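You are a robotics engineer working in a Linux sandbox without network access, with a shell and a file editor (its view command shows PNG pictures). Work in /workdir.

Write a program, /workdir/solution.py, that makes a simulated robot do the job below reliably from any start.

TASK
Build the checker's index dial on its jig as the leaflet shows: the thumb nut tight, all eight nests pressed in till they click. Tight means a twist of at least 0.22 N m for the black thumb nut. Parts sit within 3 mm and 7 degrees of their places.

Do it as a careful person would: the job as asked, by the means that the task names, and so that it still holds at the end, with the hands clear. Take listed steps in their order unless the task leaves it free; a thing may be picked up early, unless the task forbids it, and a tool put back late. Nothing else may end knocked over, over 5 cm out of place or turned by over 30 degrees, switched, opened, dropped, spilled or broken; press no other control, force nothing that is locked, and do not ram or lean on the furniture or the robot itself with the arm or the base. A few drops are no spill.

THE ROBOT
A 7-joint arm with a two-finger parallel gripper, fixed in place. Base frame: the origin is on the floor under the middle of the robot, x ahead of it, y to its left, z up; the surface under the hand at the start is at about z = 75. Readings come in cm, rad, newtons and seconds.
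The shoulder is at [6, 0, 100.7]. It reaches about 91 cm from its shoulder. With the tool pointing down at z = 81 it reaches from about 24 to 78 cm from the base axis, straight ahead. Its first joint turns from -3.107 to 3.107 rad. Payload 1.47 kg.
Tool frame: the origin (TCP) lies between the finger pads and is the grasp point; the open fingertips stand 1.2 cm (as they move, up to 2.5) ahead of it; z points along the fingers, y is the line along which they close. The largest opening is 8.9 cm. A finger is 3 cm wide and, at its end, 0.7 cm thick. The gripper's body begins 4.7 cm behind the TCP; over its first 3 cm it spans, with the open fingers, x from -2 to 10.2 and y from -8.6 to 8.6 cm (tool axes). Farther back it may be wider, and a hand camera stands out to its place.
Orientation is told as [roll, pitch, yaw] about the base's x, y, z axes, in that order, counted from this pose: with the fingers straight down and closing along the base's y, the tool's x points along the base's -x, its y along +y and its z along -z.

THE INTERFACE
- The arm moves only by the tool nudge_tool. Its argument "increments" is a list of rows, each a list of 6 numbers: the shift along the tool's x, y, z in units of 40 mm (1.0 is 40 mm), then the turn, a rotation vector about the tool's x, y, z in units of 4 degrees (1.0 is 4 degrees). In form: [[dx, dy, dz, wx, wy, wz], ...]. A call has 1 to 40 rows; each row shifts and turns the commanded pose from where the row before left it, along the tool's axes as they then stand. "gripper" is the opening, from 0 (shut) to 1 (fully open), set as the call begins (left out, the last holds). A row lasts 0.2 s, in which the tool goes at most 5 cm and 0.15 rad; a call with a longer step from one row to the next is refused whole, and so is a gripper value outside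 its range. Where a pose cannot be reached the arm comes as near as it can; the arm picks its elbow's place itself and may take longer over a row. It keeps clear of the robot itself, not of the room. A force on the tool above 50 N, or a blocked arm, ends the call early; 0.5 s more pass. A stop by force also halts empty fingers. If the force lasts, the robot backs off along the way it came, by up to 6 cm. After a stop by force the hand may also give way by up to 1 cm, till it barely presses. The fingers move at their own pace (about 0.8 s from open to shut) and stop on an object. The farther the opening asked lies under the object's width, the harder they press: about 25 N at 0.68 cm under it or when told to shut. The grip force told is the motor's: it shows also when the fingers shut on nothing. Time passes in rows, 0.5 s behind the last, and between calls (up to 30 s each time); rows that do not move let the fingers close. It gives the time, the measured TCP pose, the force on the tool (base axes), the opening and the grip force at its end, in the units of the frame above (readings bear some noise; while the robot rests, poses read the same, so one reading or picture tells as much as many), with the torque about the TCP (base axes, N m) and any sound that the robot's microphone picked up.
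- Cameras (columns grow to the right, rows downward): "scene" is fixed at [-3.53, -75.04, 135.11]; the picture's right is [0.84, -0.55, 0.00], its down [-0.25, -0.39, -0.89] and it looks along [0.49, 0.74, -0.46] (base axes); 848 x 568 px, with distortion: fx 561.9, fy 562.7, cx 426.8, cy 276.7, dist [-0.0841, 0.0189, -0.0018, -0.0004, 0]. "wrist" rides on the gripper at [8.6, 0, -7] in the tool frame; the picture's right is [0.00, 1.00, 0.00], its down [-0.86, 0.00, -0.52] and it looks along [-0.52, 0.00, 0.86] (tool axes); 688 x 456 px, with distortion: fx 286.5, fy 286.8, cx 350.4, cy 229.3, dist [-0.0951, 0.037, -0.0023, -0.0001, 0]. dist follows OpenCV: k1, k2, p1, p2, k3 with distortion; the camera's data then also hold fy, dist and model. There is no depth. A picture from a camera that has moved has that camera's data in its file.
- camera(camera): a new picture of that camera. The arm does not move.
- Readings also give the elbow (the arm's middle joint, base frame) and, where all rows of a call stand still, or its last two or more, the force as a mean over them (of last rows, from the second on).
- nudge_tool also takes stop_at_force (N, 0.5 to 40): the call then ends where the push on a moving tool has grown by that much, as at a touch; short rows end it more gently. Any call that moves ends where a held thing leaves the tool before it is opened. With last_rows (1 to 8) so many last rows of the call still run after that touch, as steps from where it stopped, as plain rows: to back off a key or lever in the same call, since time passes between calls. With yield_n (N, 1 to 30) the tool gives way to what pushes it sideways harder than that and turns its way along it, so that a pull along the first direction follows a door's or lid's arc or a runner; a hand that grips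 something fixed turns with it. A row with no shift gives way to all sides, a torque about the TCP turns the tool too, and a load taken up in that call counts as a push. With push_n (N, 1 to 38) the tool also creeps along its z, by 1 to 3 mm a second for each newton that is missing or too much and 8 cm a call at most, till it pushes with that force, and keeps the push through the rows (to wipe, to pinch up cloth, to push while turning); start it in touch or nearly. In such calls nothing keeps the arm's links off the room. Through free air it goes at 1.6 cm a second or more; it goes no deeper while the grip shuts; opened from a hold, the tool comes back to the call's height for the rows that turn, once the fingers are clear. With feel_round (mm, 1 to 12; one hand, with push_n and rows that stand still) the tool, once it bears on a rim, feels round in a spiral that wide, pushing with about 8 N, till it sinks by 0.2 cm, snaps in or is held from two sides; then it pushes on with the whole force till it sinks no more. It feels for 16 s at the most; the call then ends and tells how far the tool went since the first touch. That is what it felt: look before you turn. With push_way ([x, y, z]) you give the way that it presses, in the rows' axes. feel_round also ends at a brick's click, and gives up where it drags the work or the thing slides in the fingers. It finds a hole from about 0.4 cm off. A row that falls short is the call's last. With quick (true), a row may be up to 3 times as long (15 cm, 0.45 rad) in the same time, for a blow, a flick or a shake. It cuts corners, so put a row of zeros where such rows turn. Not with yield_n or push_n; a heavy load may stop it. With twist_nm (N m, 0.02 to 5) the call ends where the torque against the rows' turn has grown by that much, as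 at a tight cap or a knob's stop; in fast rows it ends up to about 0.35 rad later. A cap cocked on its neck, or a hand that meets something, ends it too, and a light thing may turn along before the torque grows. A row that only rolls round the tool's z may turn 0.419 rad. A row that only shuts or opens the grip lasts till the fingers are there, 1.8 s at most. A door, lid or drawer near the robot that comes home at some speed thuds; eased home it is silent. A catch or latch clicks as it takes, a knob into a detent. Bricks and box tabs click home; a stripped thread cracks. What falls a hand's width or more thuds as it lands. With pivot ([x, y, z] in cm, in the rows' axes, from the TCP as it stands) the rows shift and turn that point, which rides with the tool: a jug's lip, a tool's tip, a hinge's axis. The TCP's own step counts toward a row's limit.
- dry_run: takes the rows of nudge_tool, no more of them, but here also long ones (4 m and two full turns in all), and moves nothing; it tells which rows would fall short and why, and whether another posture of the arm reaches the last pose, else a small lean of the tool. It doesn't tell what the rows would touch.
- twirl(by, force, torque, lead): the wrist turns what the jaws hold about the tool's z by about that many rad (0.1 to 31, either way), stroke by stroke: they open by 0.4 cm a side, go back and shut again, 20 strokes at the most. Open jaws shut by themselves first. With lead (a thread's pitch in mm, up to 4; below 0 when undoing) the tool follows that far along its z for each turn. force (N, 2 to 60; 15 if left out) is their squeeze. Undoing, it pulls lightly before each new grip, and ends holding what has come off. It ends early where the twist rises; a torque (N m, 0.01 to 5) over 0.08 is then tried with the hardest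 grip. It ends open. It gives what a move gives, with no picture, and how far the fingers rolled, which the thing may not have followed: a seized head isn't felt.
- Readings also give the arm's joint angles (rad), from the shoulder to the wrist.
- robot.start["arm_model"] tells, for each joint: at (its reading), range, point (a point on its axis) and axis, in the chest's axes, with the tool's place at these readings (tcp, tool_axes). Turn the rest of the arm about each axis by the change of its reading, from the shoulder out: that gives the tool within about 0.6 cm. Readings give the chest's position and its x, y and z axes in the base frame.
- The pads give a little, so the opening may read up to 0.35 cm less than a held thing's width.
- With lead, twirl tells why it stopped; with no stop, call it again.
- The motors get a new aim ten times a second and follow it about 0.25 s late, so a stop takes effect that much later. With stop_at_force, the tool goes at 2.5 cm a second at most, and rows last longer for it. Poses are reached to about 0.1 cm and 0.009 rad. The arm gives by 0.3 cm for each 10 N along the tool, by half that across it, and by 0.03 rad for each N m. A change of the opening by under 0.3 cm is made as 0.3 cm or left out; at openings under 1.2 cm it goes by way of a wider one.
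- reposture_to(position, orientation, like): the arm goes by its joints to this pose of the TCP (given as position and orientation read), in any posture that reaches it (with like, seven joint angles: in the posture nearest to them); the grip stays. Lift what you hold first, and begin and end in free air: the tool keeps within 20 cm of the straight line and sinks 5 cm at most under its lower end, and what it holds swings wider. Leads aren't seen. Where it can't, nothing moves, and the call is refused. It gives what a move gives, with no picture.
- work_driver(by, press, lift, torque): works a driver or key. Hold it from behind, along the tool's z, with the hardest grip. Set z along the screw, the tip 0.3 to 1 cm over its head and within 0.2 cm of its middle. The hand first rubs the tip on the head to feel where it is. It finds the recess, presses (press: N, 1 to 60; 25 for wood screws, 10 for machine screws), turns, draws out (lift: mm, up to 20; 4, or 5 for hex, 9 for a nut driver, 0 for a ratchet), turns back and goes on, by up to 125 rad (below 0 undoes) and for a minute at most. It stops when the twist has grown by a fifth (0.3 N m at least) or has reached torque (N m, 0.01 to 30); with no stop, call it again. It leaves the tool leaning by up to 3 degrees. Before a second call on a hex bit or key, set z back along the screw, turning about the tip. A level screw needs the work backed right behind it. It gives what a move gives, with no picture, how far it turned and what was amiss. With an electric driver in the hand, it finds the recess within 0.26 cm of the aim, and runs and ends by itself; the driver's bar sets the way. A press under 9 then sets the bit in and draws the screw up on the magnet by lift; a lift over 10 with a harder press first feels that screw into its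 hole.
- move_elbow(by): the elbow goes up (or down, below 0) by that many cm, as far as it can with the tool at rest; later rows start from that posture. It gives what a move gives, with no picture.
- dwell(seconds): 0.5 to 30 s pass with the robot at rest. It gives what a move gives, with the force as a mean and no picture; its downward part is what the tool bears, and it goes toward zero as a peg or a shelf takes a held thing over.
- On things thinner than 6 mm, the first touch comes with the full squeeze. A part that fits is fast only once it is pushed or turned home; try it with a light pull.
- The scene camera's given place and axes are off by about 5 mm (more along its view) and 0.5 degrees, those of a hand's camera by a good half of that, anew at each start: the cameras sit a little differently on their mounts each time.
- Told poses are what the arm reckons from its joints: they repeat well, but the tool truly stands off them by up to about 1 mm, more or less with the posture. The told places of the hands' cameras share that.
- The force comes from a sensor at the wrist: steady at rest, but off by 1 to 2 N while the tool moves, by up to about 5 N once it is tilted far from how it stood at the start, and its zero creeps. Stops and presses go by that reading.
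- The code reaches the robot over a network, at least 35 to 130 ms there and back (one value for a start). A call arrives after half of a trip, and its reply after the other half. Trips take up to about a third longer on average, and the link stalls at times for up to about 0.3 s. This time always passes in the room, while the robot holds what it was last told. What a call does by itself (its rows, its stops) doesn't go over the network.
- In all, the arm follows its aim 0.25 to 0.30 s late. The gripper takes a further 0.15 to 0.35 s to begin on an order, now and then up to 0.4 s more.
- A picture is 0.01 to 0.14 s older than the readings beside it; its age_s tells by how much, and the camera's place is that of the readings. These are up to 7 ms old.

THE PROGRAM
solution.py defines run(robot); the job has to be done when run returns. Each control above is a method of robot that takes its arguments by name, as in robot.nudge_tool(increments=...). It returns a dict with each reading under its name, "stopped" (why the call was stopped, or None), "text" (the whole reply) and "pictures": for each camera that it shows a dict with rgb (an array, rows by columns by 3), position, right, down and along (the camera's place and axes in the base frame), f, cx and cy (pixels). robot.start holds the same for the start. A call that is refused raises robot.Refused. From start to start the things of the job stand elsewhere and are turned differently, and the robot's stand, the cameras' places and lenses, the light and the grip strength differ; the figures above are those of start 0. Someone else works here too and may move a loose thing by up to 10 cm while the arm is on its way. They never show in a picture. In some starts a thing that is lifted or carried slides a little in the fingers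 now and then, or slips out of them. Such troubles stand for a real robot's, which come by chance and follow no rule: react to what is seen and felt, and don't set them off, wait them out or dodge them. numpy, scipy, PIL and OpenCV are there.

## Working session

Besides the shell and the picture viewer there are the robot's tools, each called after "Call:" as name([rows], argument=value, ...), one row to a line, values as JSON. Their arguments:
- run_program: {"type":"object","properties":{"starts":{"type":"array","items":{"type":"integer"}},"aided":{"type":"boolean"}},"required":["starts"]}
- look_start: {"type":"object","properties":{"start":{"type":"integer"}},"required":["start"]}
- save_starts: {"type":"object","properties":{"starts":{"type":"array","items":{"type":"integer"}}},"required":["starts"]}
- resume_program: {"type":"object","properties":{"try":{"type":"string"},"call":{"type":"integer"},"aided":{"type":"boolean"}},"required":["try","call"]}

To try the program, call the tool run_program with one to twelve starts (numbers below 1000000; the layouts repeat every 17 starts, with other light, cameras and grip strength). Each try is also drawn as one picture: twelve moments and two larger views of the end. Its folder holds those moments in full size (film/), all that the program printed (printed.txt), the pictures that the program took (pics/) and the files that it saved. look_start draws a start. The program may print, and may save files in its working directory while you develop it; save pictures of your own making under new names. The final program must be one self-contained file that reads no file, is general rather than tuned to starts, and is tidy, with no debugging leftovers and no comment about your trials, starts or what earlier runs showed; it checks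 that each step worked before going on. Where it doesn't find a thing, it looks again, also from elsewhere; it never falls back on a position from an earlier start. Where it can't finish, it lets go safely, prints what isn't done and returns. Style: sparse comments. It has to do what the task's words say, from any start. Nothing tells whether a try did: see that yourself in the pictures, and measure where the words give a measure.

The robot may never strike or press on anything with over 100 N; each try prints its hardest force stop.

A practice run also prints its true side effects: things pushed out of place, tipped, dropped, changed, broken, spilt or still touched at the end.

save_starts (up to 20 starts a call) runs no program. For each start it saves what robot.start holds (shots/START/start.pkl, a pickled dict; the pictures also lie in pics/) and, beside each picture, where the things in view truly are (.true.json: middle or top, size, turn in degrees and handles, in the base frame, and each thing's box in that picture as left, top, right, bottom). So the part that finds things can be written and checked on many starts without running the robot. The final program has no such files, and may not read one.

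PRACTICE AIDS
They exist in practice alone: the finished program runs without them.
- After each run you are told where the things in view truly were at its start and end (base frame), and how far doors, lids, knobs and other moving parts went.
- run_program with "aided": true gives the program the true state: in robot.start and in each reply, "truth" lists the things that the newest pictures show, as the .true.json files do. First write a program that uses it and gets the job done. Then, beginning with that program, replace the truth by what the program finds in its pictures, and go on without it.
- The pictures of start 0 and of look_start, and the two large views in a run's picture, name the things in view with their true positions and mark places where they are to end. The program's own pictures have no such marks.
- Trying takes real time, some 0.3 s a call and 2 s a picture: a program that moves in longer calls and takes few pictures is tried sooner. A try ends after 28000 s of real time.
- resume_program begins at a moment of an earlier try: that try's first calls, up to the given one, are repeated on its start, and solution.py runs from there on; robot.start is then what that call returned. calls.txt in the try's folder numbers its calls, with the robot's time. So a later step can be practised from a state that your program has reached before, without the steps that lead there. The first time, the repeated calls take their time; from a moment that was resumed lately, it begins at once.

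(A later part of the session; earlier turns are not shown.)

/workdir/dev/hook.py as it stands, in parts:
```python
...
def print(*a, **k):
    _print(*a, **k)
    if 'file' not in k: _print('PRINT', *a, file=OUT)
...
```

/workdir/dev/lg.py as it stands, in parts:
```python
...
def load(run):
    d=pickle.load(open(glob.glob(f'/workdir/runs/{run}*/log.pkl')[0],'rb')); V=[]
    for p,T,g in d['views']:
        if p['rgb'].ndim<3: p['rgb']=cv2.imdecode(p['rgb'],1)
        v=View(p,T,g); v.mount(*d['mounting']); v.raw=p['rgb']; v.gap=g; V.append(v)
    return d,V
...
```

```bash
cd /workdir && cat dev/src/d_arm.py dev/src/e_planning.py dev/src/f_station.py
```

```text
# ---------------------------------------------------------------- the arm

# A state of the hand is [x, y, z, yaw, lean, roll], with the yaw unwrapped as the wrist joint allows.

def tool_pose(states):
    states = np.asarray(states, float)
    T = np.zeros(states.shape[:-1] + (4, 4))
    T[..., :3, :3] = Rotation.from_euler('ZYX', states[..., 3:]).as_matrix() @ FINGERS_DOWN
    T[..., :3, 3], T[..., 3, 3] = states[..., :3], 1
    return T


def azimuth(points):
    return np.arctan2(points[..., 1] - SHOULDER[1], points[..., 0] - SHOULDER[0])


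def state_of(T):
    yaw, lean, roll = Rotation.from_matrix(T[:3, :3] @ FINGERS_DOWN).as_euler('ZYX')
    side = azimuth(T[:3, 3])
    return np.r_[T[:3, 3], side + (yaw - side) % (2 * np.pi), lean, roll]


def above(state, height):
    return state + [0, 0, height, 0, 0, 0]


class Arm:
    """Keeps the measured state of the hand, and its aim, from which the robot counts each step."""

    def __init__(self, robot):
        self.robot = robot
        self.mounting = np.zeros(6), np.zeros(3)
        self.sounds = ''
        self.note(robot.start)
        self.aim = self.state.copy()
        self.view = View(robot.start['pictures']['wrist'], self.tool, self.gap)

    def note(self, reply):
        position, (roll, lean, yaw) = np.array(reply['position']), reply['orientation']
        wrist = azimuth(position) + np.pi - reply['joint angles'][6]
        self.state = np.r_[position, wrist + wrap(yaw - wrist), lean, roll]
        self.tool = tool_pose(self.state)
        self.gap = reply['finger_gap']
        self.sounds += str(reply.get('heard') or '')
        self.reply = reply

    def call(self, control, **arguments):
        self.note(getattr(self.robot, control)(**arguments))

    def picture(self):
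        self.view = View(self.robot.camera(camera='wrist')['pictures']['wrist'], self.tool, self.gap)
        self.view.mount(*self.mounting)
        return self.view

    def grip(self, opening):
        self.call('nudge_tool', increments=[[0] * 6], gripper=float(np.clip(opening / FULL_OPENING, 0, 1)))

    def move(self, goal, step=4.5, **options):
        """Goes straight to the goal. False if it was stopped or fell short."""
        way = goal - self.aim
        count = int(max(norm(way[:3]) / step, norm(way[3:]) / 0.14)) + 1
        states = np.linspace(self.aim, goal, count + 1)
        for first in range(0, count, 40):
            leg = states[first:first + 41]
            T = tool_pose(leg)
            steps = inv(T[:-1]) @ T[1:]
            rows = np.c_[steps[:, :3, 3] / 4, Rotation.from_matrix(steps[:, :3, :3]).as_rotvec() / rad(4)]
            self.call('nudge_tool', increments=rows.tolist(), **options)
            short = self.state - leg[-1]
            if self.reply['stopped'] or norm(short[:3]) > 0.8 or norm(short[3:]) > 0.06:
                on_line = "row's line" in (self.reply['stopped'] or '')
                along = (self.state - leg[0])[:3] @ way[:3] / (way[:3] @ way[:3] + 1e-9)
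                self.aim = leg[0] + along * way if on_line else self.state.copy()
                return False
            self.aim = leg[-1] + 0.4 * short
        return True

    def press(self, push, **options):
        down = (-UP @ self.tool[:3, :3]).tolist()
        self.call('nudge_tool', increments=[[0] * 6] * (3 if options else 15), push_n=push, push_way=down, **options)
        self.aim = self.state.copy()

    def raise_elbow(self):
        side = (self.state[:2] - SHOULDER[:2]) / norm(self.state[:2] - SHOULDER[:2])
        for _ in range(3):
            if abs((np.array(self.reply['elbow']) - SHOULDER) @ [-side[1], side[0], 0]) < 8:
                break
            self.call('move_elbow', by=30)


# ---------------------------------------------------------------- planning

FAR, MARGIN, HOVER, PLAY = 4.0, 1.5, 7.0, 1.2


def wrist_points(T):
    along = T[..., :3, 2]
    flange = T[..., :3, 3] - 24.7 * along
    out = (flange - SHOULDER) * [1, 1, 0]
    out -= along * (out * along).sum(-1, keepdims=True)
    return flange - 7.6 * out / norm(out, axis=-1, keepdims=True)


def reachable(states):
    wrist = wrist_points(tool_pose(states))
    stretch = norm(wrist - SHOULDER, axis=-1)
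    return (stretch > 12.5) & (stretch < 62.8) & (np.abs(states[..., 3] - azimuth(wrist) - np.pi) < rad(166))


def gaps(states, points, solids):
    """The gap from each solid to the forearm and to points that ride with the tool, in each state."""
    T = tool_pose(states)
    cloud = points @ T[:, :3, :3].transpose(0, 2, 1) + T[:, None, :3, 3]
    forearm = np.linspace(wrist_points(T), (wrist_points(T) + SHOULDER + 20 * UP) / 2, 5, axis=1)
    low, high = cloud.min(1), cloud.max(1)
    out = np.full((len(states), len(solids)), FAR)
    for k, solid in enumerate(solids):
        centre, extent = solid.T[:3, 3], np.abs(solid.T[:3, :3]) @ solid.half + FAR
        near = ((low < centre + extent) & (high > centre - extent)).all(1)
        if near.any():
            out[near, k] = solid.gap(cloud[near][:, (cloud[near, :, 2] < centre[2] + extent[2]).any(0)]).min(1)
        if solid is not COLUMN and centre[2] + extent[2] > BENCH + 20:
            out[:, k] = np.minimum(out[:, k], solid.gap(forearm).min(1) - 6.5)
    return np.minimum(out, FAR)


def effort(a, b):
    return np.hypot(norm((a - b)[..., :3], axis=-1) / 20, norm((a - b)[..., 3:], axis=-1) / 0.7)


def waypoints(end, other):
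    """Places that may lead from one end of a way towards the other: up, sideways and in towards the robot."""
    turns = [end[3] - azimuth(end), other[3] - azimuth(other)]
    radius = norm((end[:3] - SHOULDER)[:2])
    nodes = [above(end, lift) for lift in (5, 12)]
    nodes += [end + [9 * np.cos(a), 9 * np.sin(a), 2, 0, 0, 0] for a in azimuth(end) + rad([90, 135, 180, 225, 270])]
    for side, r, z, turn in product((azimuth(end), (azimuth(end) + azimuth(other)) / 2),
                                    (radius, (radius + 32) / 2, 32), (19, 33), turns):
        nodes.append([SHOULDER[0] + r * np.cos(side), r * np.sin(side), BENCH + z, side + turn, 0, 0])
    return nodes


def route(start, goal, trail, points, solids):
    """The cheapest chain of straight moves from start to goal that keeps clear of the solids, or None."""
    def room(states):
        return gaps(states, points, solids).min(1)

    def free(i, j):
        states = np.linspace(nodes[i], nodes[j], int(14 * effort(nodes[i], nodes[j])) + 2)
        margin = min(rooms[i] - 0.2, rooms[j] - 0.2, MARGIN)
        return reachable(states[1:-1]).all() and room(states[::4]).min() > margin and room(states).min() > margin

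    nodes = np.array(waypoints(start, goal) + waypoints(goal, start) + list(trail))
    nodes = np.vstack([start, goal, nodes[reachable(nodes) & (room(nodes) > MARGIN + 0.5)]])
    rooms = room(nodes)
    cost, known = effort(nodes[:, None], nodes[None]) + 0.6, set()
    for _ in range(600):
        total, before = dijkstra(cost, indices=0, return_predecessors=True)
        if np.isinf(total[1]):
            return None
        chain = [1]
        while chain[0]:
            chain.insert(0, before[chain[0]])
        for i, j in zip(chain, chain[1:]):
            if (i, j) not in known and not free(i, j):
                cost[i, j] = cost[j, i] = np.inf
                break
            known.add((i, j))
        else:
            return nodes[chain[1:]]


def grasp_pose(kind, lean, offset):
    """The tool's pose on a part, with the fingertips as low as they may be, and how far they overlap it."""
    height = kind.band[0] + 1.5 * abs(np.sin(lean)) + offset * np.sin(lean)
    T = tool_pose([0, 0, height, 0, lean, 0]) @ pose(-offset, 0, -fingertip(kind.width))
    return T, kind.band[1] - height


def awkwardness(tools, opening, solids):
    """A cost for standing at each tool pose: high near solids and the wrist's limit, endless if impossible."""
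    states = np.array([state_of(T) for T in tools])
    cost, possible = np.full(len(states), np.inf), reachable(states) & reachable(above(states, HOVER))
    if possible.any():
        gap = gaps(states[possible], hand_points(opening, 0.8), solids)
        turn = np.abs(states[possible, 3] - azimuth(states[possible]) - np.pi)
        cost[possible] = np.where(gap.min(1) > 0.1, 6 * np.exp(-gap / 0.4).sum(1) + 0.3 * (turn / np.pi) ** 6, np.inf)
    return cost, states


def choose_grasp(thing, place, solids, leans):
    """The best way to take the thing and set it at the place: (cost, tool state on it, its pose at the place)."""
    kind = thing.kind
    yaws = np.arange(0, 2 * np.pi, np.pi / 2 if kind is GATE else rad(15))
    turned = np.array([pose(yaw=yaw) for yaw in yaws])
    pairs = np.abs(wrap(yaws[:, None] - yaws, kind.period or 1e-6)) < 1e-3
    best = np.inf, None, None
    for lean, offset in product(leans, kind.offsets):
        grasp, overlap = grasp_pose(kind, lean, offset)
        base = 14 * abs(lean) + abs(offset)
        if overlap < 0.35 or base > best[0]:
            continue
        taking, from_states = awkwardness(thing.T @ turned @ grasp, kind.width + PLAY, solids + thing.solids())
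        if np.isinf(taking).all():
            continue
        setting, to_states = awkwardness(raised(place, kind.drop) @ turned @ grasp, kind.width + PLAY, solids)
        cost = base + taking[:, None] + setting + 0.1 * np.abs(from_states[:, None, 3] - to_states[:, 3])
        i, j = np.unravel_index(np.argmin(np.where(pairs, cost, np.inf)), cost.shape)
        if pairs[i, j] and cost[i, j] < best[0]:
            best = cost[i, j], from_states[i], place @ pose(yaw=yaws[j] - yaws[i])
    return best


# ---------------------------------------------------------------- the station

BENCH_AREA = (-47, 51, -22, 30)


class Station:
    """Knows what stands where on the bench, and moves the hand clear of it."""

    def __init__(self, arm):
        self.arm = arm
        self.random = np.random.default_rng(0)
        self.jig = None
        self.fixed, self.loose = [], []
        self.held = None            # its pose is counted from the tool
        self.trail = deque(maxlen=6)

    def solids(self, but=None):
        things = [thing for thing in self.fixed + self.loose if thing is not but]
        return [COLUMN, CHECKER.at(self.jig)] + [solid for thing in things for solid in thing.solids()]

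    def screens(self):
        return [s for thing in self.fixed for s in thing.solids() if s.T[2, 3] + s.half[2] > BENCH + 9]

    def riding_points(self):
        load = [solid.skin(1.5) for solid in self.held.solids()] if self.held else []
        return np.vstack([hand_points(round(self.arm.gap, 1), 1.5), *load])

    def way_to(self, goal, margin=0.0):
        solids = [solid if solid is COLUMN else solid.grown(margin) for solid in self.solids()]
        solids.append(box(-100, 100, -100, 100, 0, BENCH + 3))
        return route(self.arm.aim, goal, self.trail, self.riding_points(), solids)

    def follow(self, way):
        if way is None:
            raise Trouble('there is no clear way for the hand')
        for state in way:
            self.trail.append(self.arm.aim)
            if not self.arm.move(state, 3.5 if self.held else 4.5):
                raise Trouble('the hand was held up on its way')
            self.arm.raise_elbow()

    def travel(self, goal):
        self.follow(self.way_to(goal))

    def look(self, target, reach, worth, margin=0.0):
        """Takes a picture of the target from the place whose view is worth the most, if there is one."""
        lens = apply(inv(self.arm.view.tool), self.arm.view.T[:3, 3])
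        states = []
        for turn, lean, ahead, aside in product(rad(np.arange(20, 341, 40)), rad([0, -15, 15, 30]),
                                                (0.2, 0.5), (0, -0.5, 0.5)):
            state = np.r_[0, 0, 0, azimuth(target) + turn, lean, 0]
            ray = np.array([-ahead, aside, 1])
            state[:3] = target - apply(tool_pose(state), lens + reach * ray / norm(ray))
            states.append(state)
        states = np.array(states)
        room = gaps(states, self.riding_points(), self.solids()).min(1)
        states = states[reachable(states) & (states[:, 2] > BENCH + 9) & (room > MARGIN + 0.5 + margin)]
        scores = np.array([worth(self.arm.view.moved(tool_pose(state))) for state in states])
        states, scores = states[scores > 0], scores[scores > 0]
        scores = scores / scores.max(initial=1e-9) - 0.04 * effort(states, self.arm.aim) - 0.2 * np.abs(states[:, 4])
        for state in states[np.argsort(-scores)[:9:3]]:
            way = self.way_to(state, margin)
            if way is not None:
                self.follow(way)
                return self.arm.picture()
        return None

    def sweep(self, radius, height):
        """Pictures from an arc close to the robot, where nothing on the bench is in the way."""
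        arm, views = self.arm, []
        sides = rad([-50, -10, 30, 70])[::1 if azimuth(arm.state) < rad(10) else -1]
        turn = rad(25 if arm.state[3] - azimuth(arm.state) < np.pi else 335)
        for side in (azimuth(arm.state), *sides):
            arm.move(np.r_[SHOULDER[0] + radius * np.cos(side), radius * np.sin(side), BENCH + height, side + turn, 0, 0])
            arm.raise_elbow()
            if side in sides:
                views.append(arm.picture())
        return views

    def find_jig(self):
        """Finds the jig and what stands by it, and calibrates the camera on it. Gives the pictures taken."""
        views = []
        for radius, height in ((30, 35), (33, 43), (27, 29)):
            views += self.sweep(radius, height)
            score, self.jig = search(views, JIG, pose(z=BENCH), (10, 80, -60, 70), cell=0.35, count=1)[0]
            if score < 0.5:
                continue
            self.find_furniture(views)
            close = self.circle_jig()
            self.arm.mounting, self.jig, share = calibrate(close, self.jig)
            for view in views:
                view.mount(*self.arm.mounting)
            if share > 0.6:
                self.find_furniture(views + close)
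                return views + close
        raise GiveUp('the jig was not found')

    def circle_jig(self):
        middle, outline = apply(self.jig, [4.5, 0, 1.2]), apply(self.jig, JIG.outline[:, :3])
        stations = [(20, 30), (100, 22), (180, 24), (260, 22), (340, 24)]
        views = []
        for turn, reach in stations[::1 if self.arm.state[3] - azimuth(self.arm.state) < np.pi else -1]:
            def worth(view):
                return view.sees(outline).mean() * np.exp(-abs(state_of(view.tool)[3] - azimuth(middle) - rad(turn)))
            views.append(self.look(middle, reach, worth, margin=1.5))
        return [view for view in views if view]

    def find_furniture(self, views):
        _, leaflet = search(views, LEAFLET, self.jig, (-45, 20, 0, 26), yaws=rad(np.arange(-8, 8.1)), count=1)[0]
        _, mast = search(views, MAST, self.jig, (12, 45, 5, 28), yaws=[0], count=1)[0]
        self.fixed[:3] = Thing(JIG, self.jig), Thing(LEAFLET, leaflet), Thing(MAST, mast)

    def survey(self, wanted, views=()):
        """Looks over the whole bench, from other places each time, and lists the loose things."""
        self.arm.grip(FULL_OPENING)
        views, screens = list(views), self.screens()
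        unseen = plane_grid(self.jig, (-44, 47, -17, 25), 1.0, 3.0).reshape(-1, 3)
        unseen = unseen[np.min([s.gap(unseen) for thing in self.fixed for s in thing.solids()], axis=0) > 1.5]
        unseen = unseen[norm(unseen - SHOULDER, axis=1) < 90]

        def shown(view):
            sight = view.T[:3, 3] - unseen
            return view.sees(unseen, screens) & (norm(sight, axis=1) < np.minimum(46, sight[:, 2] / 0.78))
        for view in views:
            unseen = unseen[~shown(view)]
        while len(unseen):
            near = norm(unseen[:, None] - unseen, axis=2) < 16
            near = near[np.argmax(near.sum(1) * np.exp(-norm(unseen - self.arm.state[:3], axis=1) / 60))]
            view = self.look(unseen[near].mean(0), self.random.uniform(30, 38), lambda v: shown(v).sum() - 2)
            views += [view] if view else []
            unseen = unseen[~(shown(view) if view and shown(view).any() else near)]
        self.loose = []
        for kind, count in wanted.items():
            self.loose += self.identify(views, kind, count)

    def identify(self, views, kind, count):
        if kind is DOWEL:
            blocks = [thing for thing in self.loose if thing.kind is BLOCK]
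            return [Thing(DOWEL, block.T @ pose(x, 0, 0.5)) for block in blocks for x in (-2.2, 2.2)]
        known = [solid for thing in self.fixed + self.loose for solid in thing.solids()]
        frame, found = raised(self.jig, 0.3 if kind is NEST else 0), []
        for score, T in search(views, kind, frame, BENCH_AREA, [s.grown(0.3) for s in known], count=count + 3):
            T, share = fit(views, kind, T, (0.5, 0.5, 0, 0, 0, 0.1 * bool(kind.period)), (3, 2), known)
            if score > 0.3 and share > 0.5 and has_colour(face_colour(views, kind, T, known), kind.colour):
                found.append((score * share, dial_by_its_dowel_holes(views, T) if kind is DIAL else T))
        return [Thing(kind, T) for _, T in sorted(found, key=lambda hit: -hit[0])[:count]]
```

```bash
cd /workdir && cat dev/src/g_job.py dev/hook.py dev/build.sh dev/tr.sh
```

```text
# ---------------------------------------------------------------- the job

@dataclass
class Step:
    title: str
    kind: Kind
    place: np.ndarray           # in the jig's frame
    entry: float                # how far over its place the part may first touch


STEPS = [Step('thrust ring on the spindle', THRUST_RING, pose(z=2.0), 7.5),
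         Step('hub on the key', HUB, pose(z=3.0), 6.5),
         *[Step(f'dowel {n} in the hub', DOWEL, pose(x, 0, 3.0), 2.4)
           for n, x in ((1, -DOWEL_CIRCLE), (2, DOWEL_CIRCLE))],
         Step('dial on the dowels', DIAL, pose(z=5.4), 4.1),
         Step('clamp ring on the dial', CLAMP_RING, pose(z=7.6), 1.9),
         Step('thumb nut tight', NUT, pose(z=8.6), 0.9),
         *[Step(f'nest {n} clicked in', NEST, pose(*NEST_PLACES[k], 5.4), 0.8) for n, k in enumerate(range(8), 1)],
         Step('gate on the post', GATE, pose(POST, 0, 7.8), 2.2)]
LEANS = rad([0, -8, 8, -16, 16, -24, 24, 32, 40])
CARRY = BENCH + 13
NUT_TORQUE, THREAD_LEAD = 0.3, 1.5


class Job(Station):
    def __init__(self, robot):
        super().__init__(Arm(robot))
        self.left = list(STEPS)
        self.origin = None          # where the held thing came from

    def run(self):
        views = self.find_jig()
        self.survey(self.wanted(), views)
        while self.left:
            step = self.left[0]
            for _ in range(6):
                try:
                    self.mount(step)
                    break
                except Trouble as trouble:
                    print(f'{step.title}: {trouble}')
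                    self.put_back()
                    self.survey(self.wanted())
            else:
                raise GiveUp(f'{step.title} failed again and again')
            self.left.pop(0)

    def wanted(self):
        kinds = [step.kind for step in self.left] + [BLOCK]
        order = DIAL, HUB, THRUST_RING, GATE, BLOCK, DOWEL, NEST, CLAMP_RING, NUT
        return {kind: kinds.count(kind) for kind in order if kind in kinds}

    def place_of(self, step):
        if step.kind is NEST:
            dial = next(thing.T for thing in self.fixed if thing.kind is DIAL)
            return self.jig @ pose(yaw=wrap(yaw_of(inv(self.jig) @ dial), np.pi)) @ step.place
        return self.jig @ step.place

    def mount(self, step):
        things = [thing for thing in self.loose if thing.kind is step.kind]
        for thing in sorted(things, key=lambda thing: distance(thing.T, self.jig)):
            place = self.take(thing, self.place_of(step))
            if self.held:
                break
        else:
            raise Trouble('the part is not in sight')
        self.arm.sounds = ''
        if step.kind is NUT:
            self.screw_on(place)
        else:
            self.insert(place, step.entry)
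        self.release()
        if step.kind is NEST:
            self.click_in(place)
        self.confirm(step.kind, place)

    # -- taking

    def take(self, thing, place):
        """Picks the thing up in a grip that suits the place. Gives the pose that it is to have there."""
        leans = {NUT: LEANS[:1], DOWEL: LEANS}.get(thing.kind, LEANS[:7])
        cost, state, target = choose_grasp(thing, place, self.solids(but=thing), leans)
        if np.isinf(cost):
            self.bring_closer(thing, place)
            cost, state, target = choose_grasp(thing, place, self.solids(but=thing), leans)
        if np.isinf(cost):
            raise Trouble('there is no room for the hand')
        self.pick(thing, state)
        return target

    def bring_closer(self, thing, place):
        """Moves a thing that is too far off or awkwardly turned to a free spot on the bench."""
        solids = self.solids(but=thing)
        spots = plane_grid(self.jig, (-38, 42, -15, 7), 0, 2.0).reshape(-1, 3)
        room = np.min([solid.gap(spots + 0.5 * UP) for solid in solids], axis=0) - norm(thing.kind.outline[:, :2], axis=1).max()
        stretch = norm((spots - SHOULDER)[:, :2], axis=1)
        scores = np.minimum(room, 4) - 0.02 * norm(spots - thing.T[:3, 3], axis=1) - 0.5 * np.maximum(np.abs(stretch - 45) - 15, 0)
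        for k, yaw in product(np.argsort(-scores)[:40:4], rad([0, 90, 180, 270])):
            cost, state, spot = choose_grasp(thing, pose(*spots[k], yaw_of(self.jig) + yaw), solids, LEANS)
            if room[k] > 1 and cost < np.inf and choose_grasp(Thing(thing.kind, spot), place, solids, [0])[0] < np.inf:
                self.pick(thing, state)
                self.set_down(spot)
                thing.T = self.loose.pop().T
                self.loose.append(thing)
                return

    def pick(self, thing, state):
        arm, kind = self.arm, thing.kind
        grasp = inv(thing.T) @ tool_pose(state)
        arm.grip(kind.width + PLAY)
        self.travel(above(state, HOVER))
        self.sight(thing)
        state = state_of(thing.T @ grasp)
        if not (arm.move(above(state, 4.5)) and arm.move(state, 0.3, stop_at_force=5)):
            raise Trouble('the fingers met something')
        arm.grip(kind.width - 0.8)
        if kind is DOWEL and arm.gap < 0.3:
            self.release()
            return self.loose.remove(thing)
        T, share = fit([arm.picture()], kind, thing.T, (0.1, 0.1, 0, 0, 0, 0.05 * bool(kind.period)), (6, 3, 2))
        if kind is DOWEL:
            T = thing.T
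        elif abs(arm.gap - kind.width) > 0.4 or share < 0.4:
            raise Trouble('the fingers did not close on the part')
        self.loose.remove(thing)
        self.held, self.origin = Thing(kind, inv(arm.tool) @ T), T
        self.held.T[1, 3] = 0
        if not (arm.move(above(arm.aim, 2.5), 0.5) and arm.move(above(state, HOVER), 2)):
            raise Trouble('the part could not be lifted')

    def sight(self, thing):
        """Takes a close picture of the thing and corrects its pose."""
        views, screens = [self.arm.picture()], self.screens()
        base = thing
        if thing.kind is DOWEL:
            base = next(other for other in self.loose if other.kind is BLOCK)
        kind, half = base.kind, norm(base.kind.outline[:, :2], axis=1).max() + 1.5
        yaws = rad([-6, 0, 6] if kind.period else [0])
        guesses = [base.T, search(views, kind, base.T, (-half, half, -half, half), screens, yaws, 1, 0.1)[0][1]]
        spread = 0.4, 0.4, 0, 0, 0, 0.08 * bool(kind.period)
        T, share = max((fit(views, kind, guess, spread, (6, 4, 3, 2), screens) for guess in guesses), key=lambda f: f[1])
        if share < 0.55 or kind is DIAL and abs(yaw_of(inv(T) @ dial_by_its_dowel_holes(views, T))) > 0.1:
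            raise Trouble('the part is not where it was')
        thing.T, base.T = T @ inv(base.T) @ thing.T, T

    def check_grip(self):
        """Looks at the held thing and follows it if it has slid in the fingers."""
        arm = self.arm
        if not self.holding():
            raise Trouble('the part slipped out of the fingers')
        T, share = pose_in_hand(arm.picture(), self.held.kind, arm.tool @ self.held.T)
        if share > 0.5:
            self.held.T = inv(arm.tool) @ T
            self.held.T[1, 3] = 0

    # -- setting

    def goal_for(self, place):
        return state_of(place @ inv(self.held.T))

    def hover(self, place):
        self.travel(above(self.goal_for(place), max(CARRY - place[2, 3], HOVER)))
        self.check_grip()
        return self.goal_for(place)

    def insert(self, place, entry):
        lowest = self.goal_for(place)[2] + self.held.kind.drop
        for _ in range(3):
            goal = self.hover(place)
            self.arm.move(above(goal, entry + 0.6), 2)
            if self.slide_home(goal, max(lowest - goal[2], 0) if self.held.kind.drop else 0):
                return
            self.draw_out()
        raise Trouble('the part does not go in')

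    def lower(self, height):
        self.arm.move(np.r_[self.arm.aim[:2], height, self.arm.aim[3:]], 0.1, stop_at_force=6)

    def slide_home(self, goal, drop):
        """Lowers the held thing till it is that far over its seat, and feels for the way in wherever it catches."""
        arm = self.arm
        for _ in range(3):
            start = arm.state[2]
            self.lower(goal[2] + (drop or -0.7))
            if self.holding() and arm.state[2] > goal[2] + drop + 0.2:
                arm.press(14, feel_round=4)
            off = arm.state - goal
            if not self.holding() or norm(off[:2]) > 0.6:
                return False
            if off[2] < drop + 0.2:
                return off[2] > -0.6
            if arm.state[2] > start - 0.3:
                return False
        return False

    def click_in(self, place):
        """Presses on the nest with the shut fingertips till it clicks."""
        arm = self.arm
        if 'snap' not in arm.sounds:
            arm.grip(0)
            seat = np.r_[apply(place, (NEST.level + fingertip(0)) * UP), arm.aim[3], 0, 0]
            arm.move(above(seat, 1.5), 2)
            self.lower(seat[2] - 0.3)
            for push in (24, 35):
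                if 'snap' not in arm.sounds and abs(arm.state[2] - seat[2]) < 0.9:
                    arm.press(push)
            arm.move(above(arm.aim, 8), 2)
            arm.grip(FULL_OPENING)
        if 'snap' not in arm.sounds:
            raise Trouble('the nest did not click')

    def holding(self):
        return self.held is not None and self.arm.gap > self.held.kind.width - 0.5

    def draw_out(self):
        """Raises the hand straight up, clear of the spindle."""
        arm = self.arm
        lowest = apply(arm.tool, self.riding_points())[:, 2].min()
        if lowest < CARRY - 1:
            arm.move(above(arm.aim, 3), 0.5)
            arm.move(above(arm.aim, max(CARRY - lowest - 3, 0)), 1.5)

    def screw_on(self, place):
        arm = self.arm
        goal = self.hover(place)
        arm.move(above(goal, 1.5), 2)
        arm.move(above(goal, 0.3), 0.06, stop_at_force=4)
        self.held = None
        tight = 0
        for _ in range(8):
            arm.call('twirl', by=12, force=15, torque=NUT_TORQUE, lead=THREAD_LEAD)
            arm.aim = arm.state.copy()
            tight += 'torque asked' in (arm.reply['stopped'] or '')
            if tight == 2:
                return
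        raise Trouble('the nut does not come tight')

    def release(self):
        if self.held:
            self.arm.grip(self.held.kind.width + PLAY)
        self.held = None
        self.arm.move(above(self.arm.aim, 3), 1)
        self.arm.move(above(self.arm.aim, 5))

    def set_down(self, spot):
        kind = self.held.kind
        goal = self.hover(spot)
        self.arm.move(above(goal, 2.5), 2)
        self.arm.move(above(goal, -0.4), 0.12, stop_at_force=4)
        self.loose.append(Thing(kind, pose(*(self.arm.tool @ self.held.T)[:2, 3], spot[2, 3], yaw_of(spot))))
        self.release()

    def put_back(self):
        """Frees the hand: what it holds goes back to where it came from."""
        if self.holding():
            self.draw_out()
            self.set_down(self.origin)
        else:
            self.held = None
            self.arm.grip(min(self.arm.gap + PLAY, FULL_OPENING))
            self.draw_out()

    def confirm(self, kind, place):
        """Checks in a picture that the part sits at its place."""
        points = apply(place, kind.outline[kind.outline[:, 6] == 0, :3])
        screens = [s.grown(-0.05) for thing in self.fixed for s in thing.solids()]
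        view = self.arm.picture()
        if view.sees(points, screens).mean() < 0.6:
            view = self.look(points.mean(0), 20, lambda v: v.sees(points, screens).mean()) or view
        T, share = fit([view], kind, place, (0.03, 0.03, 0.3, 0, 0, 0.03 * bool(kind.period)), (5, 3, 2), screens)
        if share < 0.5:
            raise Trouble('the part is not seen at its place')
        self.fixed.append(Thing(kind, place))
        if kind in (NUT, NEST):
            self.follow_dial(view)

    def follow_dial(self, view):
        """The dial has some play on its dowels: its empty holes tell how it is turned now."""
        dial = next(thing for thing in self.fixed if thing.kind is DIAL)
        points = apply(dial.T, DIAL.outline[:, :3])
        bare = np.min([s.gap(points) for t in self.fixed if t.kind in (NEST, CLAMP_RING) for s in t.solids()], 0) > 0.2
        T, share = fit([view], replace(DIAL, outline=DIAL.outline[bare]), dial.T, (0.05, 0.05, 0, 0, 0, 0.02),
                       (6, 3, 2), self.screens())
        if share > 0.6:
            dial.T = T


def run(robot):
    job = Job(robot)
    try:
        job.run()
    except (GiveUp, Trouble, robot.Refused) as reason:
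        print(f'Stopping: {reason}')
        job.put_back()
        print('Not done: ' + '; '.join(step.title for step in job.left))
    else:
        print('The index dial is built.')


# ---- dev hook
import pickle as _pk, time as _time, sys as _sys
np.set_printoptions(precision=2, suppress=True, linewidth=190)
LOG, FITS, OUT = [], [], open('trace.txt', 'w', buffering=1)
def tr(*a): print(*a, file=OUT)
_vinit = View.__init__
def _vi(self, picture, tool, opening):
    _vinit(self, picture, tool, opening); self.n = len(LOG); LOG.append((dict(picture), tool.copy(), opening))
View.__init__ = _vi
def _save(job):
    small = [({k: (cv2.imencode('.png', v)[1] if k == 'rgb' else v) for k, v in p.items()}, T, g) for p, T, g in LOG]
    _pk.dump(dict(views=small, mounting=job.arm.mounting, jig=job.jig, fixed=[(t.kind.name, t.T) for t in job.fixed], fits=FITS, truth=TRUTH), open('log.pkl', 'wb'))
_fit = fit
def fit(views, kind, guess, spread, *a, **k):
    T, share = _fit(views, kind, guess, spread, *a, **k)
    who = _sys._getframe(1).f_code.co_name
    if who == '<genexpr>': who = _sys._getframe(2).f_code.co_name
    FITS.append((who, [v.n for v in views], kind.name, guess, T, share))
    ax = np.eye(3)
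    if who not in ('identify', 'pose_in_hand'): tr(f'   fit {who} #{views[-1].n} {kind.name} {share:.2f}', (T[:3, 3] - guess[:3, 3]) @ ax, np.degrees(Rotation.from_matrix(T[:3, :3] @ guess[:3, :3].T).as_rotvec() @ ax).round(1))
    return T, share
_note = Arm.note
def _n(self, reply):
    _note(self, reply)
    if reply.get('heard') or (reply['stopped'] and 'changed by as much' not in reply['stopped']): tr('   !', reply['t'], reply.get('heard'), (reply['stopped'] or '')[:60], reply.get('the tool went since the first touch', ''), reply.get('fingers rolled', ''), 'gap', self.gap)
Arm.note = _n
def _wrap(cls, name, before=None, after=None):
    f = getattr(cls, name)
    def g(self, *a, **k):
        if before: before(self, *a)
        r = f(self, *a, **k)
        if after: after(self, r, *a)
        return r
    setattr(cls, name, g)
def truth(job, *names):
    for t in job.arm.robot.camera(camera='scene').get('truth') or []:
        if any(n in t['name'] for n in names): yield t
TRUTH = {}
def _pic(self):
    reply = self.robot.camera(camera='wrist')
    self.view = View(reply['pictures']['wrist'], self.tool, self.gap); self.view.mount(*self.mounting)
    TRUTH[self.view.n] = reply.get('truth')
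    return self.view
Arm.picture = _pic
_pih = pose_in_hand
def pose_in_hand(view, kind, believed):
    T, share = _pih(view, kind, believed); ax = view.tool[:3, :3]
    FITS.append(('check_grip', [view.n], kind.name, believed, T, share))
    mid = apply(T, [0, 0, max(s.T[2, 3] + s.half[2] for s in kind.solids) / 2])
    tt = min(TRUTH.get(view.n) or [], key=lambda t: norm(t['centre'] - mid), default=None)
    tr(f'   hand #{view.n} {share:.2f}', ('SLID' if distance(T, believed) > 0.2 else 'kept') + f" {(T - believed)[:3, 3] @ ax} {np.degrees(Rotation.from_matrix(T[:3, :3] @ believed[:3, :3].T).as_rotvec() @ ax).round(1)}", '' if tt is None else f"err {(tt['centre'] - mid) @ ax} tilt {tt['tilt']}")
    return T, share
def _rel(job): return (inv(job.jig) @ job.arm.tool @ job.held.T)[:3, 3] if job.held else None
JOB = []
_wrap(Job, '__init__', after=lambda j, r, *a: JOB.append(j))
_wrap(Job, 'mount', before=lambda j, s: (tr(f'== {s.title} t={j.arm.reply["t"]}'), snap(j, f'{len(STEPS) - len(j.left)}_{j.arm.reply["t"]:.0f}')))
_wrap(Job, 'pick', before=lambda j, t, s: tr('  pick', (inv(j.jig) @ t.T)[:3, 3], 'turn', np.degrees([s[3] - azimuth(s), s[4]]).round()), after=lambda j, r, *a: tr('  held', j.held and j.held.T[:3, 3], j.arm.gap))
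_wrap(Arm, 'press', before=lambda a, p: tr('  caught', _rel(JOB[0])), after=lambda a, r, p: tr('  felt', p, _rel(JOB[0]) if JOB[0].held else round(a.state[2] - 84.9, 2), a.reply['ft_force']))
_wrap(Job, 'release', before=lambda j: tr('  release', _rel(j), j.arm.reply['ft_force']))
_wrap(Job, 'put_back', before=lambda j: tr('  PUT BACK', j.arm.reply['t'], _rel(j), j.arm.gap))
_wrap(Job, 'bring_closer', before=lambda j, *a: tr('  BRING CLOSER'))
_wrap(Station, 'find_jig', after=lambda j, r: tr('jig', j.jig[:2, 3], np.degrees(yaw_of(j.jig)).round(1), j.arm.mounting[0] * [1, 1, 1, 57, 57, 57], [(inv(j.jig) @ t.T)[:2, 3] for t in j.fixed[1:3]]))
_wrap(Station, 'survey', after=lambda j, r, *a: tr('survey', len(LOG), [(t.kind.name[:5], *map(float, t.T[:2, 3].round(1))) for t in j.loose]))
_KINDS = {k.name: k for k in list(globals().values()) if isinstance(k, Kind)}
class _P(_pk.Pickler):
    def persistent_id(self, o):
        if isinstance(o, Kind): return ('kind', o.name)
        if isinstance(o, Step): return ('step', o.title)
        if type(o).__name__ == 'Robot': return ('robot',)
        if isinstance(o, np.ndarray) and o.ndim == 3 and o.size > 1e5: return ('img', o.shape)
def snap(job, tag):
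    m = type(_sys)('solmod'); m.__dict__.update(globals()); _sys.modules[Job.__module__] = m
    with open(f'snap_{tag}.pkl', 'wb') as f: _P(f).dump(job)
def unsnap(robot, run, tag):
    class U(_pk.Unpickler):
        def persistent_load(self, p):
            return {'kind': lambda: _KINDS[p[1]], 'robot': lambda: robot, 'img': lambda: np.zeros(p[1], np.float32), 'step': lambda: next(s for s in STEPS if s.title == p[1])}[p[0]]()
        def find_class(self, mod, name): return globals()[name] if name in ('Thing', 'Job', 'Arm', 'View', 'Solid') else super().find_class(mod, name)
    job = U(open(__import__('glob').glob(f'/workdir/runs/{run}*/snap_{tag}*.pkl')[0], 'rb')).load(); JOB.append(job)
    return job
_print = print
def print(*a, **k):
    _print(*a, **k)
    if 'file' not in k: _print('PRINT', *a, file=OUT)
_run = run
def run(robot):
    try: _run(robot)
    finally: _save(JOB[0])
#!/bin/bash
cd /workdir; cat dev/src/*.py > dev/sol.py; cp dev/sol.py solution.py
[ "$1" = dev ] && cat dev/hook.py >> solution.py
python -m py_compile solution.py
#!/bin/bash
# short view of traces: only the unusual lines
for d in /workdir/runs/$1*; do echo "#### $(basename $d) $(tail -1 $d/calls.txt)"; awk '/^==/{h=$0;next} /SLID|PRINT|PUT BACK|BRING|hand #[0-9]+ 0\.[0-5]|confirm.* 0\.[0-5][0-9] \[|limit|left|blocked|thud|crack/{if(h)print h;h="";print substr($0,1,170)}' $d/trace.txt; grep -i -A8 traceback $d/printed.txt; done
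```

```bash
cd /workdir && ls runs/017_start24 | head -30; cat runs/017_start24/trace.txt | cut -c1-220; tail -30 runs/017_start24/calls.txt | cut -c1-250; cat runs/017_start24/printed.txt | tail -30 | cut -c1-200
```

```text
calls.txt
film
film.png
log.pkl
pics
printed.txt
snap_0_52.pkl
snap_1_121.pkl
snap_1_158.pkl
solution.py
trace.txt
jig [49.81  8.94] -90.2 [ 0.   -0.2  -0.02 -0.31  0.27 -0.06] [array([-15.2,  13.4]), array([28.2, 13.4])]
survey 14 [('dial', 41.6, 28.6), ('hub', 56.1, 40.2), ('thrus', 56.7, 21.6), ('gate', 52.8, -30.7), ('dowel', 56.6, -18.9), ('dowel', 56.4, -16.7), ('dowel', 56.8, -21.1), ('nest', 43.3, -14.2), ('nest', 37.9, -13.8), ('
== thrust ring on the spindle t=52.1
  pick [-12.68   6.87   0.  ] turn [247.   0.]
   fit sight #14 thrust ring 0.72 [-0.04  0.03  0.  ] [0. 0. 0.]
   fit sight #14 thrust ring 0.75 [0.05 0.04 0.  ] [0. 0. 0.]
   fit pick #15 thrust ring 0.89 [0.05 0.09 0.  ] [0. 0. 0.]
  held [0.13 0.   2.47] 5.31
   hand #16 0.92 kept [-0.03  0.02  0.  ] [-0.  0. -0.] err [0.   0.04 0.05] tilt 0
  release [ 0.03 -0.03  2.54] [0.1, -0.3, -1.8]
   fit confirm #17 thrust ring 0.78 [-0.05 -0.23 -0.32] [0. 0. 0.]
== hub on the key t=121.3
  pick [-31.26   6.17   0.  ] turn [189.   0.]
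   fit sight #18 hub 0.76 [-0.08  0.02  0.  ] [ 0.   0.  -0.5]
   fit sight #18 hub 0.76 [-0.08  0.02  0.  ] [ 0.   0.  -0.5]
PRINT hub on the key: the fingers met something
  PUT BACK 128.9 None 6.89
survey 24 [('dial', 41.6, 28.6), ('hub', 56.0, 40.2), ('gate', 52.8, -30.7), ('dowel', 56.6, -18.9), ('dowel', 56.5, -16.7), ('dowel', 56.8, -21.1), ('nest', 43.3, -14.2), ('nest', 42.9, -19.3), ('nest', 42.2, -29.7), ('
== hub on the key t=158.1
  pick [-31.28   6.07   0.  ] turn [189.   0.]
   fit sight #24 hub 0.76 [ 0.04 -0.01  0.  ] [ 0.   0.  -0.1]
   fit sight #24 hub 0.76 [-0.06  0.01  0.  ] [0. 0. 0.]
   fit pick #25 hub 0.86 [-0.05  0.09  0.  ] [0.  0.  0.6]
PRINT hub on the key: the part could not be lifted
  PUT BACK 189.1 [-31.05   6.25   4.66] 5.61
PRINT Stopping: the hand was held up on its way
  PUT BACK 192.7 [-30.76   6.47   8.81] 5.61
71 141.8 s camera
72 144.1 s nudge_tool
73 145.3 s nudge_tool
74 145.3 s camera
75 147.0 s nudge_tool
76 150.0 s nudge_tool
77 150.1 s camera
78 155.3 s nudge_tool
79 156.3 s move_elbow
80 157.2 s move_elbow
81 158.1 s move_elbow
82 158.2 s camera
83 175.2 s nudge_tool
84 176.6 s nudge_tool
85 177.6 s move_elbow
86 178.5 s move_elbow
87 179.3 s move_elbow
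88 179.4 s camera
89 180.4 s nudge_tool
90 184.2 s nudge_tool
91 186.2 s nudge_tool
92 186.3 s camera
93 188.1 s nudge_tool
94 189.1 s nudge_tool
95 190.9 s nudge_tool
96 191.8 s nudge_tool
97 192.7 s nudge_tool
98 194.1 s nudge_tool
99 195.0 s nudge_tool
100 195.8 s nudge_tool

During handling of the above exception, another exception occurred:

Traceback (most recent call last):
  File "solution.py", line 1186, in run
    try: _run(robot)
         ~~~~^^^^^^^
  File "solution.py", line 1094, in run
    job.put_back()
    ~~~~~~~~~~~~^^
  File "solution.py", line 1130, in g
    r = f(self, *a, **k)
  File "solution.py", line 1057, in put_back
    self.set_down(self.origin)
    ~~~~~~~~~~~~~^^^^^^^^^^^^^
  File "solution.py", line 1047, in set_down
    goal = self.hover(spot)
  File "solution.py", line 962, in hover
    self.travel(above(self.goal_for(place), max(CARRY - place[2, 3], HOVER)))
    ~~~~~~~~~~~^^^^^^^^^^^^^^^^^^^^^^^^^^^^^^^^^^^^^^^^^^^^^^^^^^^^^^^^^^^^^^
  File "solution.py", line 695, in travel
    self.follow(self.way_to(goal))
    ~~~~~~~~~~~^^^^^^^^^^^^^^^^^^^
  File "solution.py", line 691, in follow
    raise Trouble('the hand was held up on its way')
<run_path>.Trouble: the hand was held up on its way
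```

View /workdir/runs/017_start24/film.png

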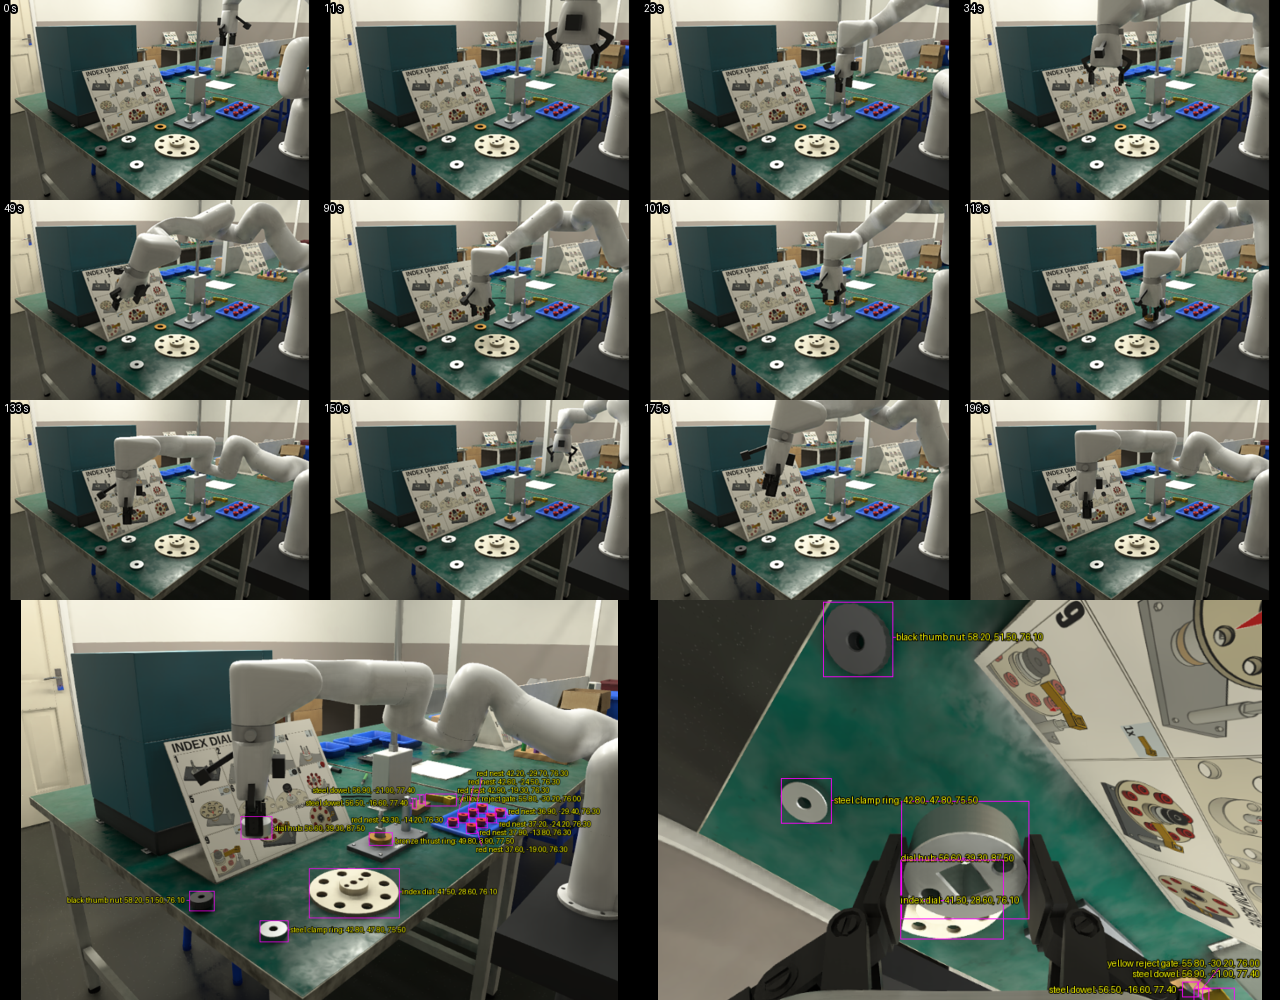

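```bash
cd /workdir && sed -n 1,72p runs/017_start24/calls.txt | awk '{printf "%s %s %s | ", $1,$2,$4} END{print ""}'; python - <<'E'
import pickle
s=pickle.load(open('shots/0/start.pkl','rb')) if __import__('os').path.exists('shots/0/start.pkl') else None
print(s.keys()); print(s['arm_model'])
E
cat > solution.py <<'E'
import numpy as np
def show(r, tag=''):
    print(tag, r['t'], np.round(r['position'],1), np.round(r['orientation'],2), 'q', np.round(r['joint angles'],2), 'elbow', r['elbow'], r['stopped'])
def run(robot):
    show(robot.start)
    for by in (30, 30, 30):
        r = robot.move_elbow(by=by); show(r); print(r['text'][:300])
E
```

```text
1 1.4 nudge_tool | 2 2.8 nudge_tool | 3 2.9 camera | 4 4.5 nudge_tool | 5 4.5 camera | 6 6.3 nudge_tool | 7 7.3 move_elbow | 8 8.3 move_elbow | 9 8.4 camera | 10 10.2 nudge_tool | 11 11.5 move_elbow | 12 11.5 camera | 13 16.5 nudge_tool | 14 16.5 camera | 15 20.0 nudge_tool | 16 20.1 camera | 17 22.8 nudge_tool | 18 22.9 camera | 19 25.6 nudge_tool | 20 25.7 camera | 21 28.5 nudge_tool | 22 28.5 camera | 23 30.3 nudge_tool | 24 33.6 nudge_tool | 25 33.7 camera | 26 38.4 nudge_tool | 27 38.4 camera | 28 42.7 nudge_tool | 29 44.1 move_elbow | 30 45.4 nudge_tool | 31 45.5 camera | 32 49.3 nudge_tool | 33 50.3 move_elbow | 34 51.2 move_elbow | 35 52.1 move_elbow | 36 52.1 camera | 37 84.1 nudge_tool | 38 87.3 nudge_tool | 39 88.9 move_elbow | 40 88.9 camera | 41 89.9 nudge_tool | 42 93.5 nudge_tool | 43 95.5 nudge_tool | 44 95.5 camera | 45 97.3 nudge_tool | 46 98.7 nudge_tool | 47 100.3 nudge_tool | 48 100.3 camera | 49 101.4 nudge_tool | 50 110.0 nudge_tool | 51 117.8 nudge_tool | 52 119.0 nudge_tool | 53 120.3 nudge_tool | 54 121.3 nudge_tool | 55 121.4 camera | 56 122.8 nudge_tool | 57 125.3 nudge_tool | 58 126.2 move_elbow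 | 59 127.1 move_elbow | 60 128.0 move_elbow | 61 128.0 camera | 62 128.9 nudge_tool | 63 130.1 nudge_tool | 64 131.5 nudge_tool | 65 132.5 nudge_tool | 66 133.5 nudge_tool | 67 136.7 nudge_tool | 68 138.9 move_elbow | 69 139.0 camera | 70 141.7 nudge_tool | 71 141.8 camera | 72 144.1 nudge_tool | 
dict_keys(['stopped', 'text', 't', 'position', 'orientation', 'ft_force', 'wrist_torque', 'finger_gap', 'gripper_force', 'joint angles', 'elbow', 'chest position', 'chest axes', 'pictures', 'arm_model'])
{'at': [-0.57613, -0.27663, -0.18553, 1.88897, -0.04869, 1.52507, 2.38691], 'range': [[-3.05433, 3.05433], [-2.02458, 2.05949], [-3.05433, 3.05433], [-0.05236, 3.15905], [-3.05433, 3.05433], [-1.65806, 3.10669], [-3.05433, 3.05433]], 'point': [[6.0, 0.0, 0.0], [6.0, 0.0, 0.0], [-0.71, 4.36, 28.19], [2.92, 0.84, 29.6], [27.89, -23.07, 35.75], [27.89, -23.07, 35.75], [33.45, -28.25, 26.05]], 'axis': [[0.0, 0.0, 1.0], [0.5448, 0.8386, 0.0], [-0.229, 0.1488, 0.962], [0.6843, 0.7275, 0.0504], [0.7292, -0.6827, -0.046], [0.6835, 0.7299, 0.0018], [0.0009, 0.0016, -1.0]], 'slides': [False, False, False, False, False, False, False], 'tcp': [33.46, -28.23, 11.07], 'tool_axes': [[-1.0, -0.0021, -0.0009], [-0.0021, 1.0, 0.0016], [0.0009, 0.0016, -1.0]]}
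```

Call:
resume_program(try="017_start24", call=84, aided=true)

```text
start 24: the program ran to its end; ended at 179 s after 3 calls; force stops 0; side effects: none; picture: runs/018_start24/film.png
truly, at the start (base frame, cm): bronze thrust ring middle [56.7, 21.7, 75.5], turned 81.0 degrees; dial hub middle [56.0, 40.3, 76.2], turned -12.0 degrees; index dial middle [41.5, 28.6, 76.1], turned -96.0 degrees; steel clamp ring middle [42.8, 47.8, 75.5], turned 148.0 degrees; steel dowel middle [56.5, -16.6, 77.4], turned -86.0 degrees; steel dowel middle [56.9, -21.0, 77.4], turned -86.0 degrees; yellow reject gate middle [55.8, -30.2, 76.0], turned 169.0 degrees; red nest middle [37.9, -13.8, 76.3], turned -94.0 degrees; red nest middle [37.6, -19.0, 76.3], turned -94.0 degrees; red nest middle [37.2, -24.2, 76.3], turned -94.0 degrees; red nest middle [36.9, -29.4, 76.3], turned -94.0 degrees; red nest middle [43.3, -14.2, 76.3], turned -94.0 degrees; red nest middle [42.9, -19.3, 76.3], turned -94.0 degrees; red nest middle [42.6, -24.5, 76.3], turned -94.0 degrees; red nest middle [42.2, -29.7, 76.3], turned -94.0 degrees; black thumb nut middle [58.2, 51.5, 76.1], turned 12.0 degrees
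truly, at the end (base frame, cm): bronze thrust ring middle [49.8, 8.9, 77.5], turned 79.0 degrees; dial hub middle [56.0, 40.3, 76.2], turned -12.0 degrees; index dial middle [41.5, 28.6, 76.1], turned -96.0 degrees; steel clamp ring middle [42.8, 47.8, 75.5], turned 148.0 degrees; steel dowel middle [56.5, -16.6, 77.4], turned -86.0 degrees; steel dowel middle [56.9, -21.0, 77.4], turned -86.0 degrees; yellow reject gate middle [55.8, -30.2, 76.0], turned 169.0 degrees; red nest middle [37.9, -13.8, 76.3], turned -94.0 degrees; red nest middle [37.6, -19.0, 76.3], turned -94.0 degrees; red nest middle [37.2, -24.2, 76.3], turned -94.0 degrees; red nest middle [36.9, -29.4, 76.3], turned -94.0 degrees; red nest middle [43.3, -14.2, 76.3], turned -94.0 degrees; red nest middle [42.9, -19.3, 76.3], turned -94.0 degrees; red nest middle [42.6, -24.5, 76.3], turned -94.0 degrees; red nest middle [42.2, -29.7, 76.3], turned -94.0 degrees; black thumb nut middle [58.2, 51.5, 76.1], turned 12.0 degrees
 176.6 [55.6 40.4 85.2] [-0.    0.02 -2.31] q [ 3.06 -1.37 -1.57  1.33 -1.38  1.6   0.42] elbow [34.99, 2.81, 106.6] None
 177.6 [55.7 40.4 85.3] [-0.    0.02 -2.3 ] q [ 3.06 -1.34 -1.61  1.33 -1.34  1.57  0.41] elbow [34.91, 2.9, 107.3] None
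t: 177.6
position: [55.67, 40.43, 85.26]
orientation: [-0.002, 0.018, -2.304]
ft_force: [0.0, -0.2, 0.1]
wrist_torque: [0.03, -0.01, 0.01]
finger_gap: 6.76
gripper_force: 0.1
joint angles: [3.06, -1.335, -1.609, 1.33, -1.339, 1.573, 0.408]
elbow: [34.91, 2.9, 107.3]
out of reach, approached as far a
 178.4 [55.7 40.4 85.3] [-0.    0.02 -2.3 ] q [ 3.06 -1.34 -1.61  1.33 -1.34  1.57  0.41] elbow [34.91, 2.9, 107.3] None
t: 178.4
position: [55.66, 40.43, 85.26]
orientation: [-0.002, 0.018, -2.304]
ft_force: [-0.1, -0.1, 0.1]
wrist_torque: [0.02, -0.03, 0.01]
finger_gap: 6.76
gripper_force: 0.0
joint angles: [3.06, -1.335, -1.609, 1.33, -1.339, 1.573, 0.408]
elbow: [34.91, 2.9, 107.3]
out of reach, approached as far 
 179.3 [55.7 40.4 85.3] [-0.    0.02 -2.3 ] q [ 3.06 -1.34 -1.61  1.33 -1.34  1.57  0.41] elbow [34.91, 2.9, 107.3] None
t: 179.3
position: [55.67, 40.43, 85.26]
orientation: [-0.002, 0.018, -2.304]
ft_force: [-0.1, -0.1, 0.0]
wrist_torque: [0.02, -0.03, 0.01]
finger_gap: 6.76
gripper_force: 0.0
joint angles: [3.06, -1.335, -1.609, 1.33, -1.339, 1.573, 0.408]
elbow: [34.91, 2.9, 107.3]
out of reach, approached as far
```

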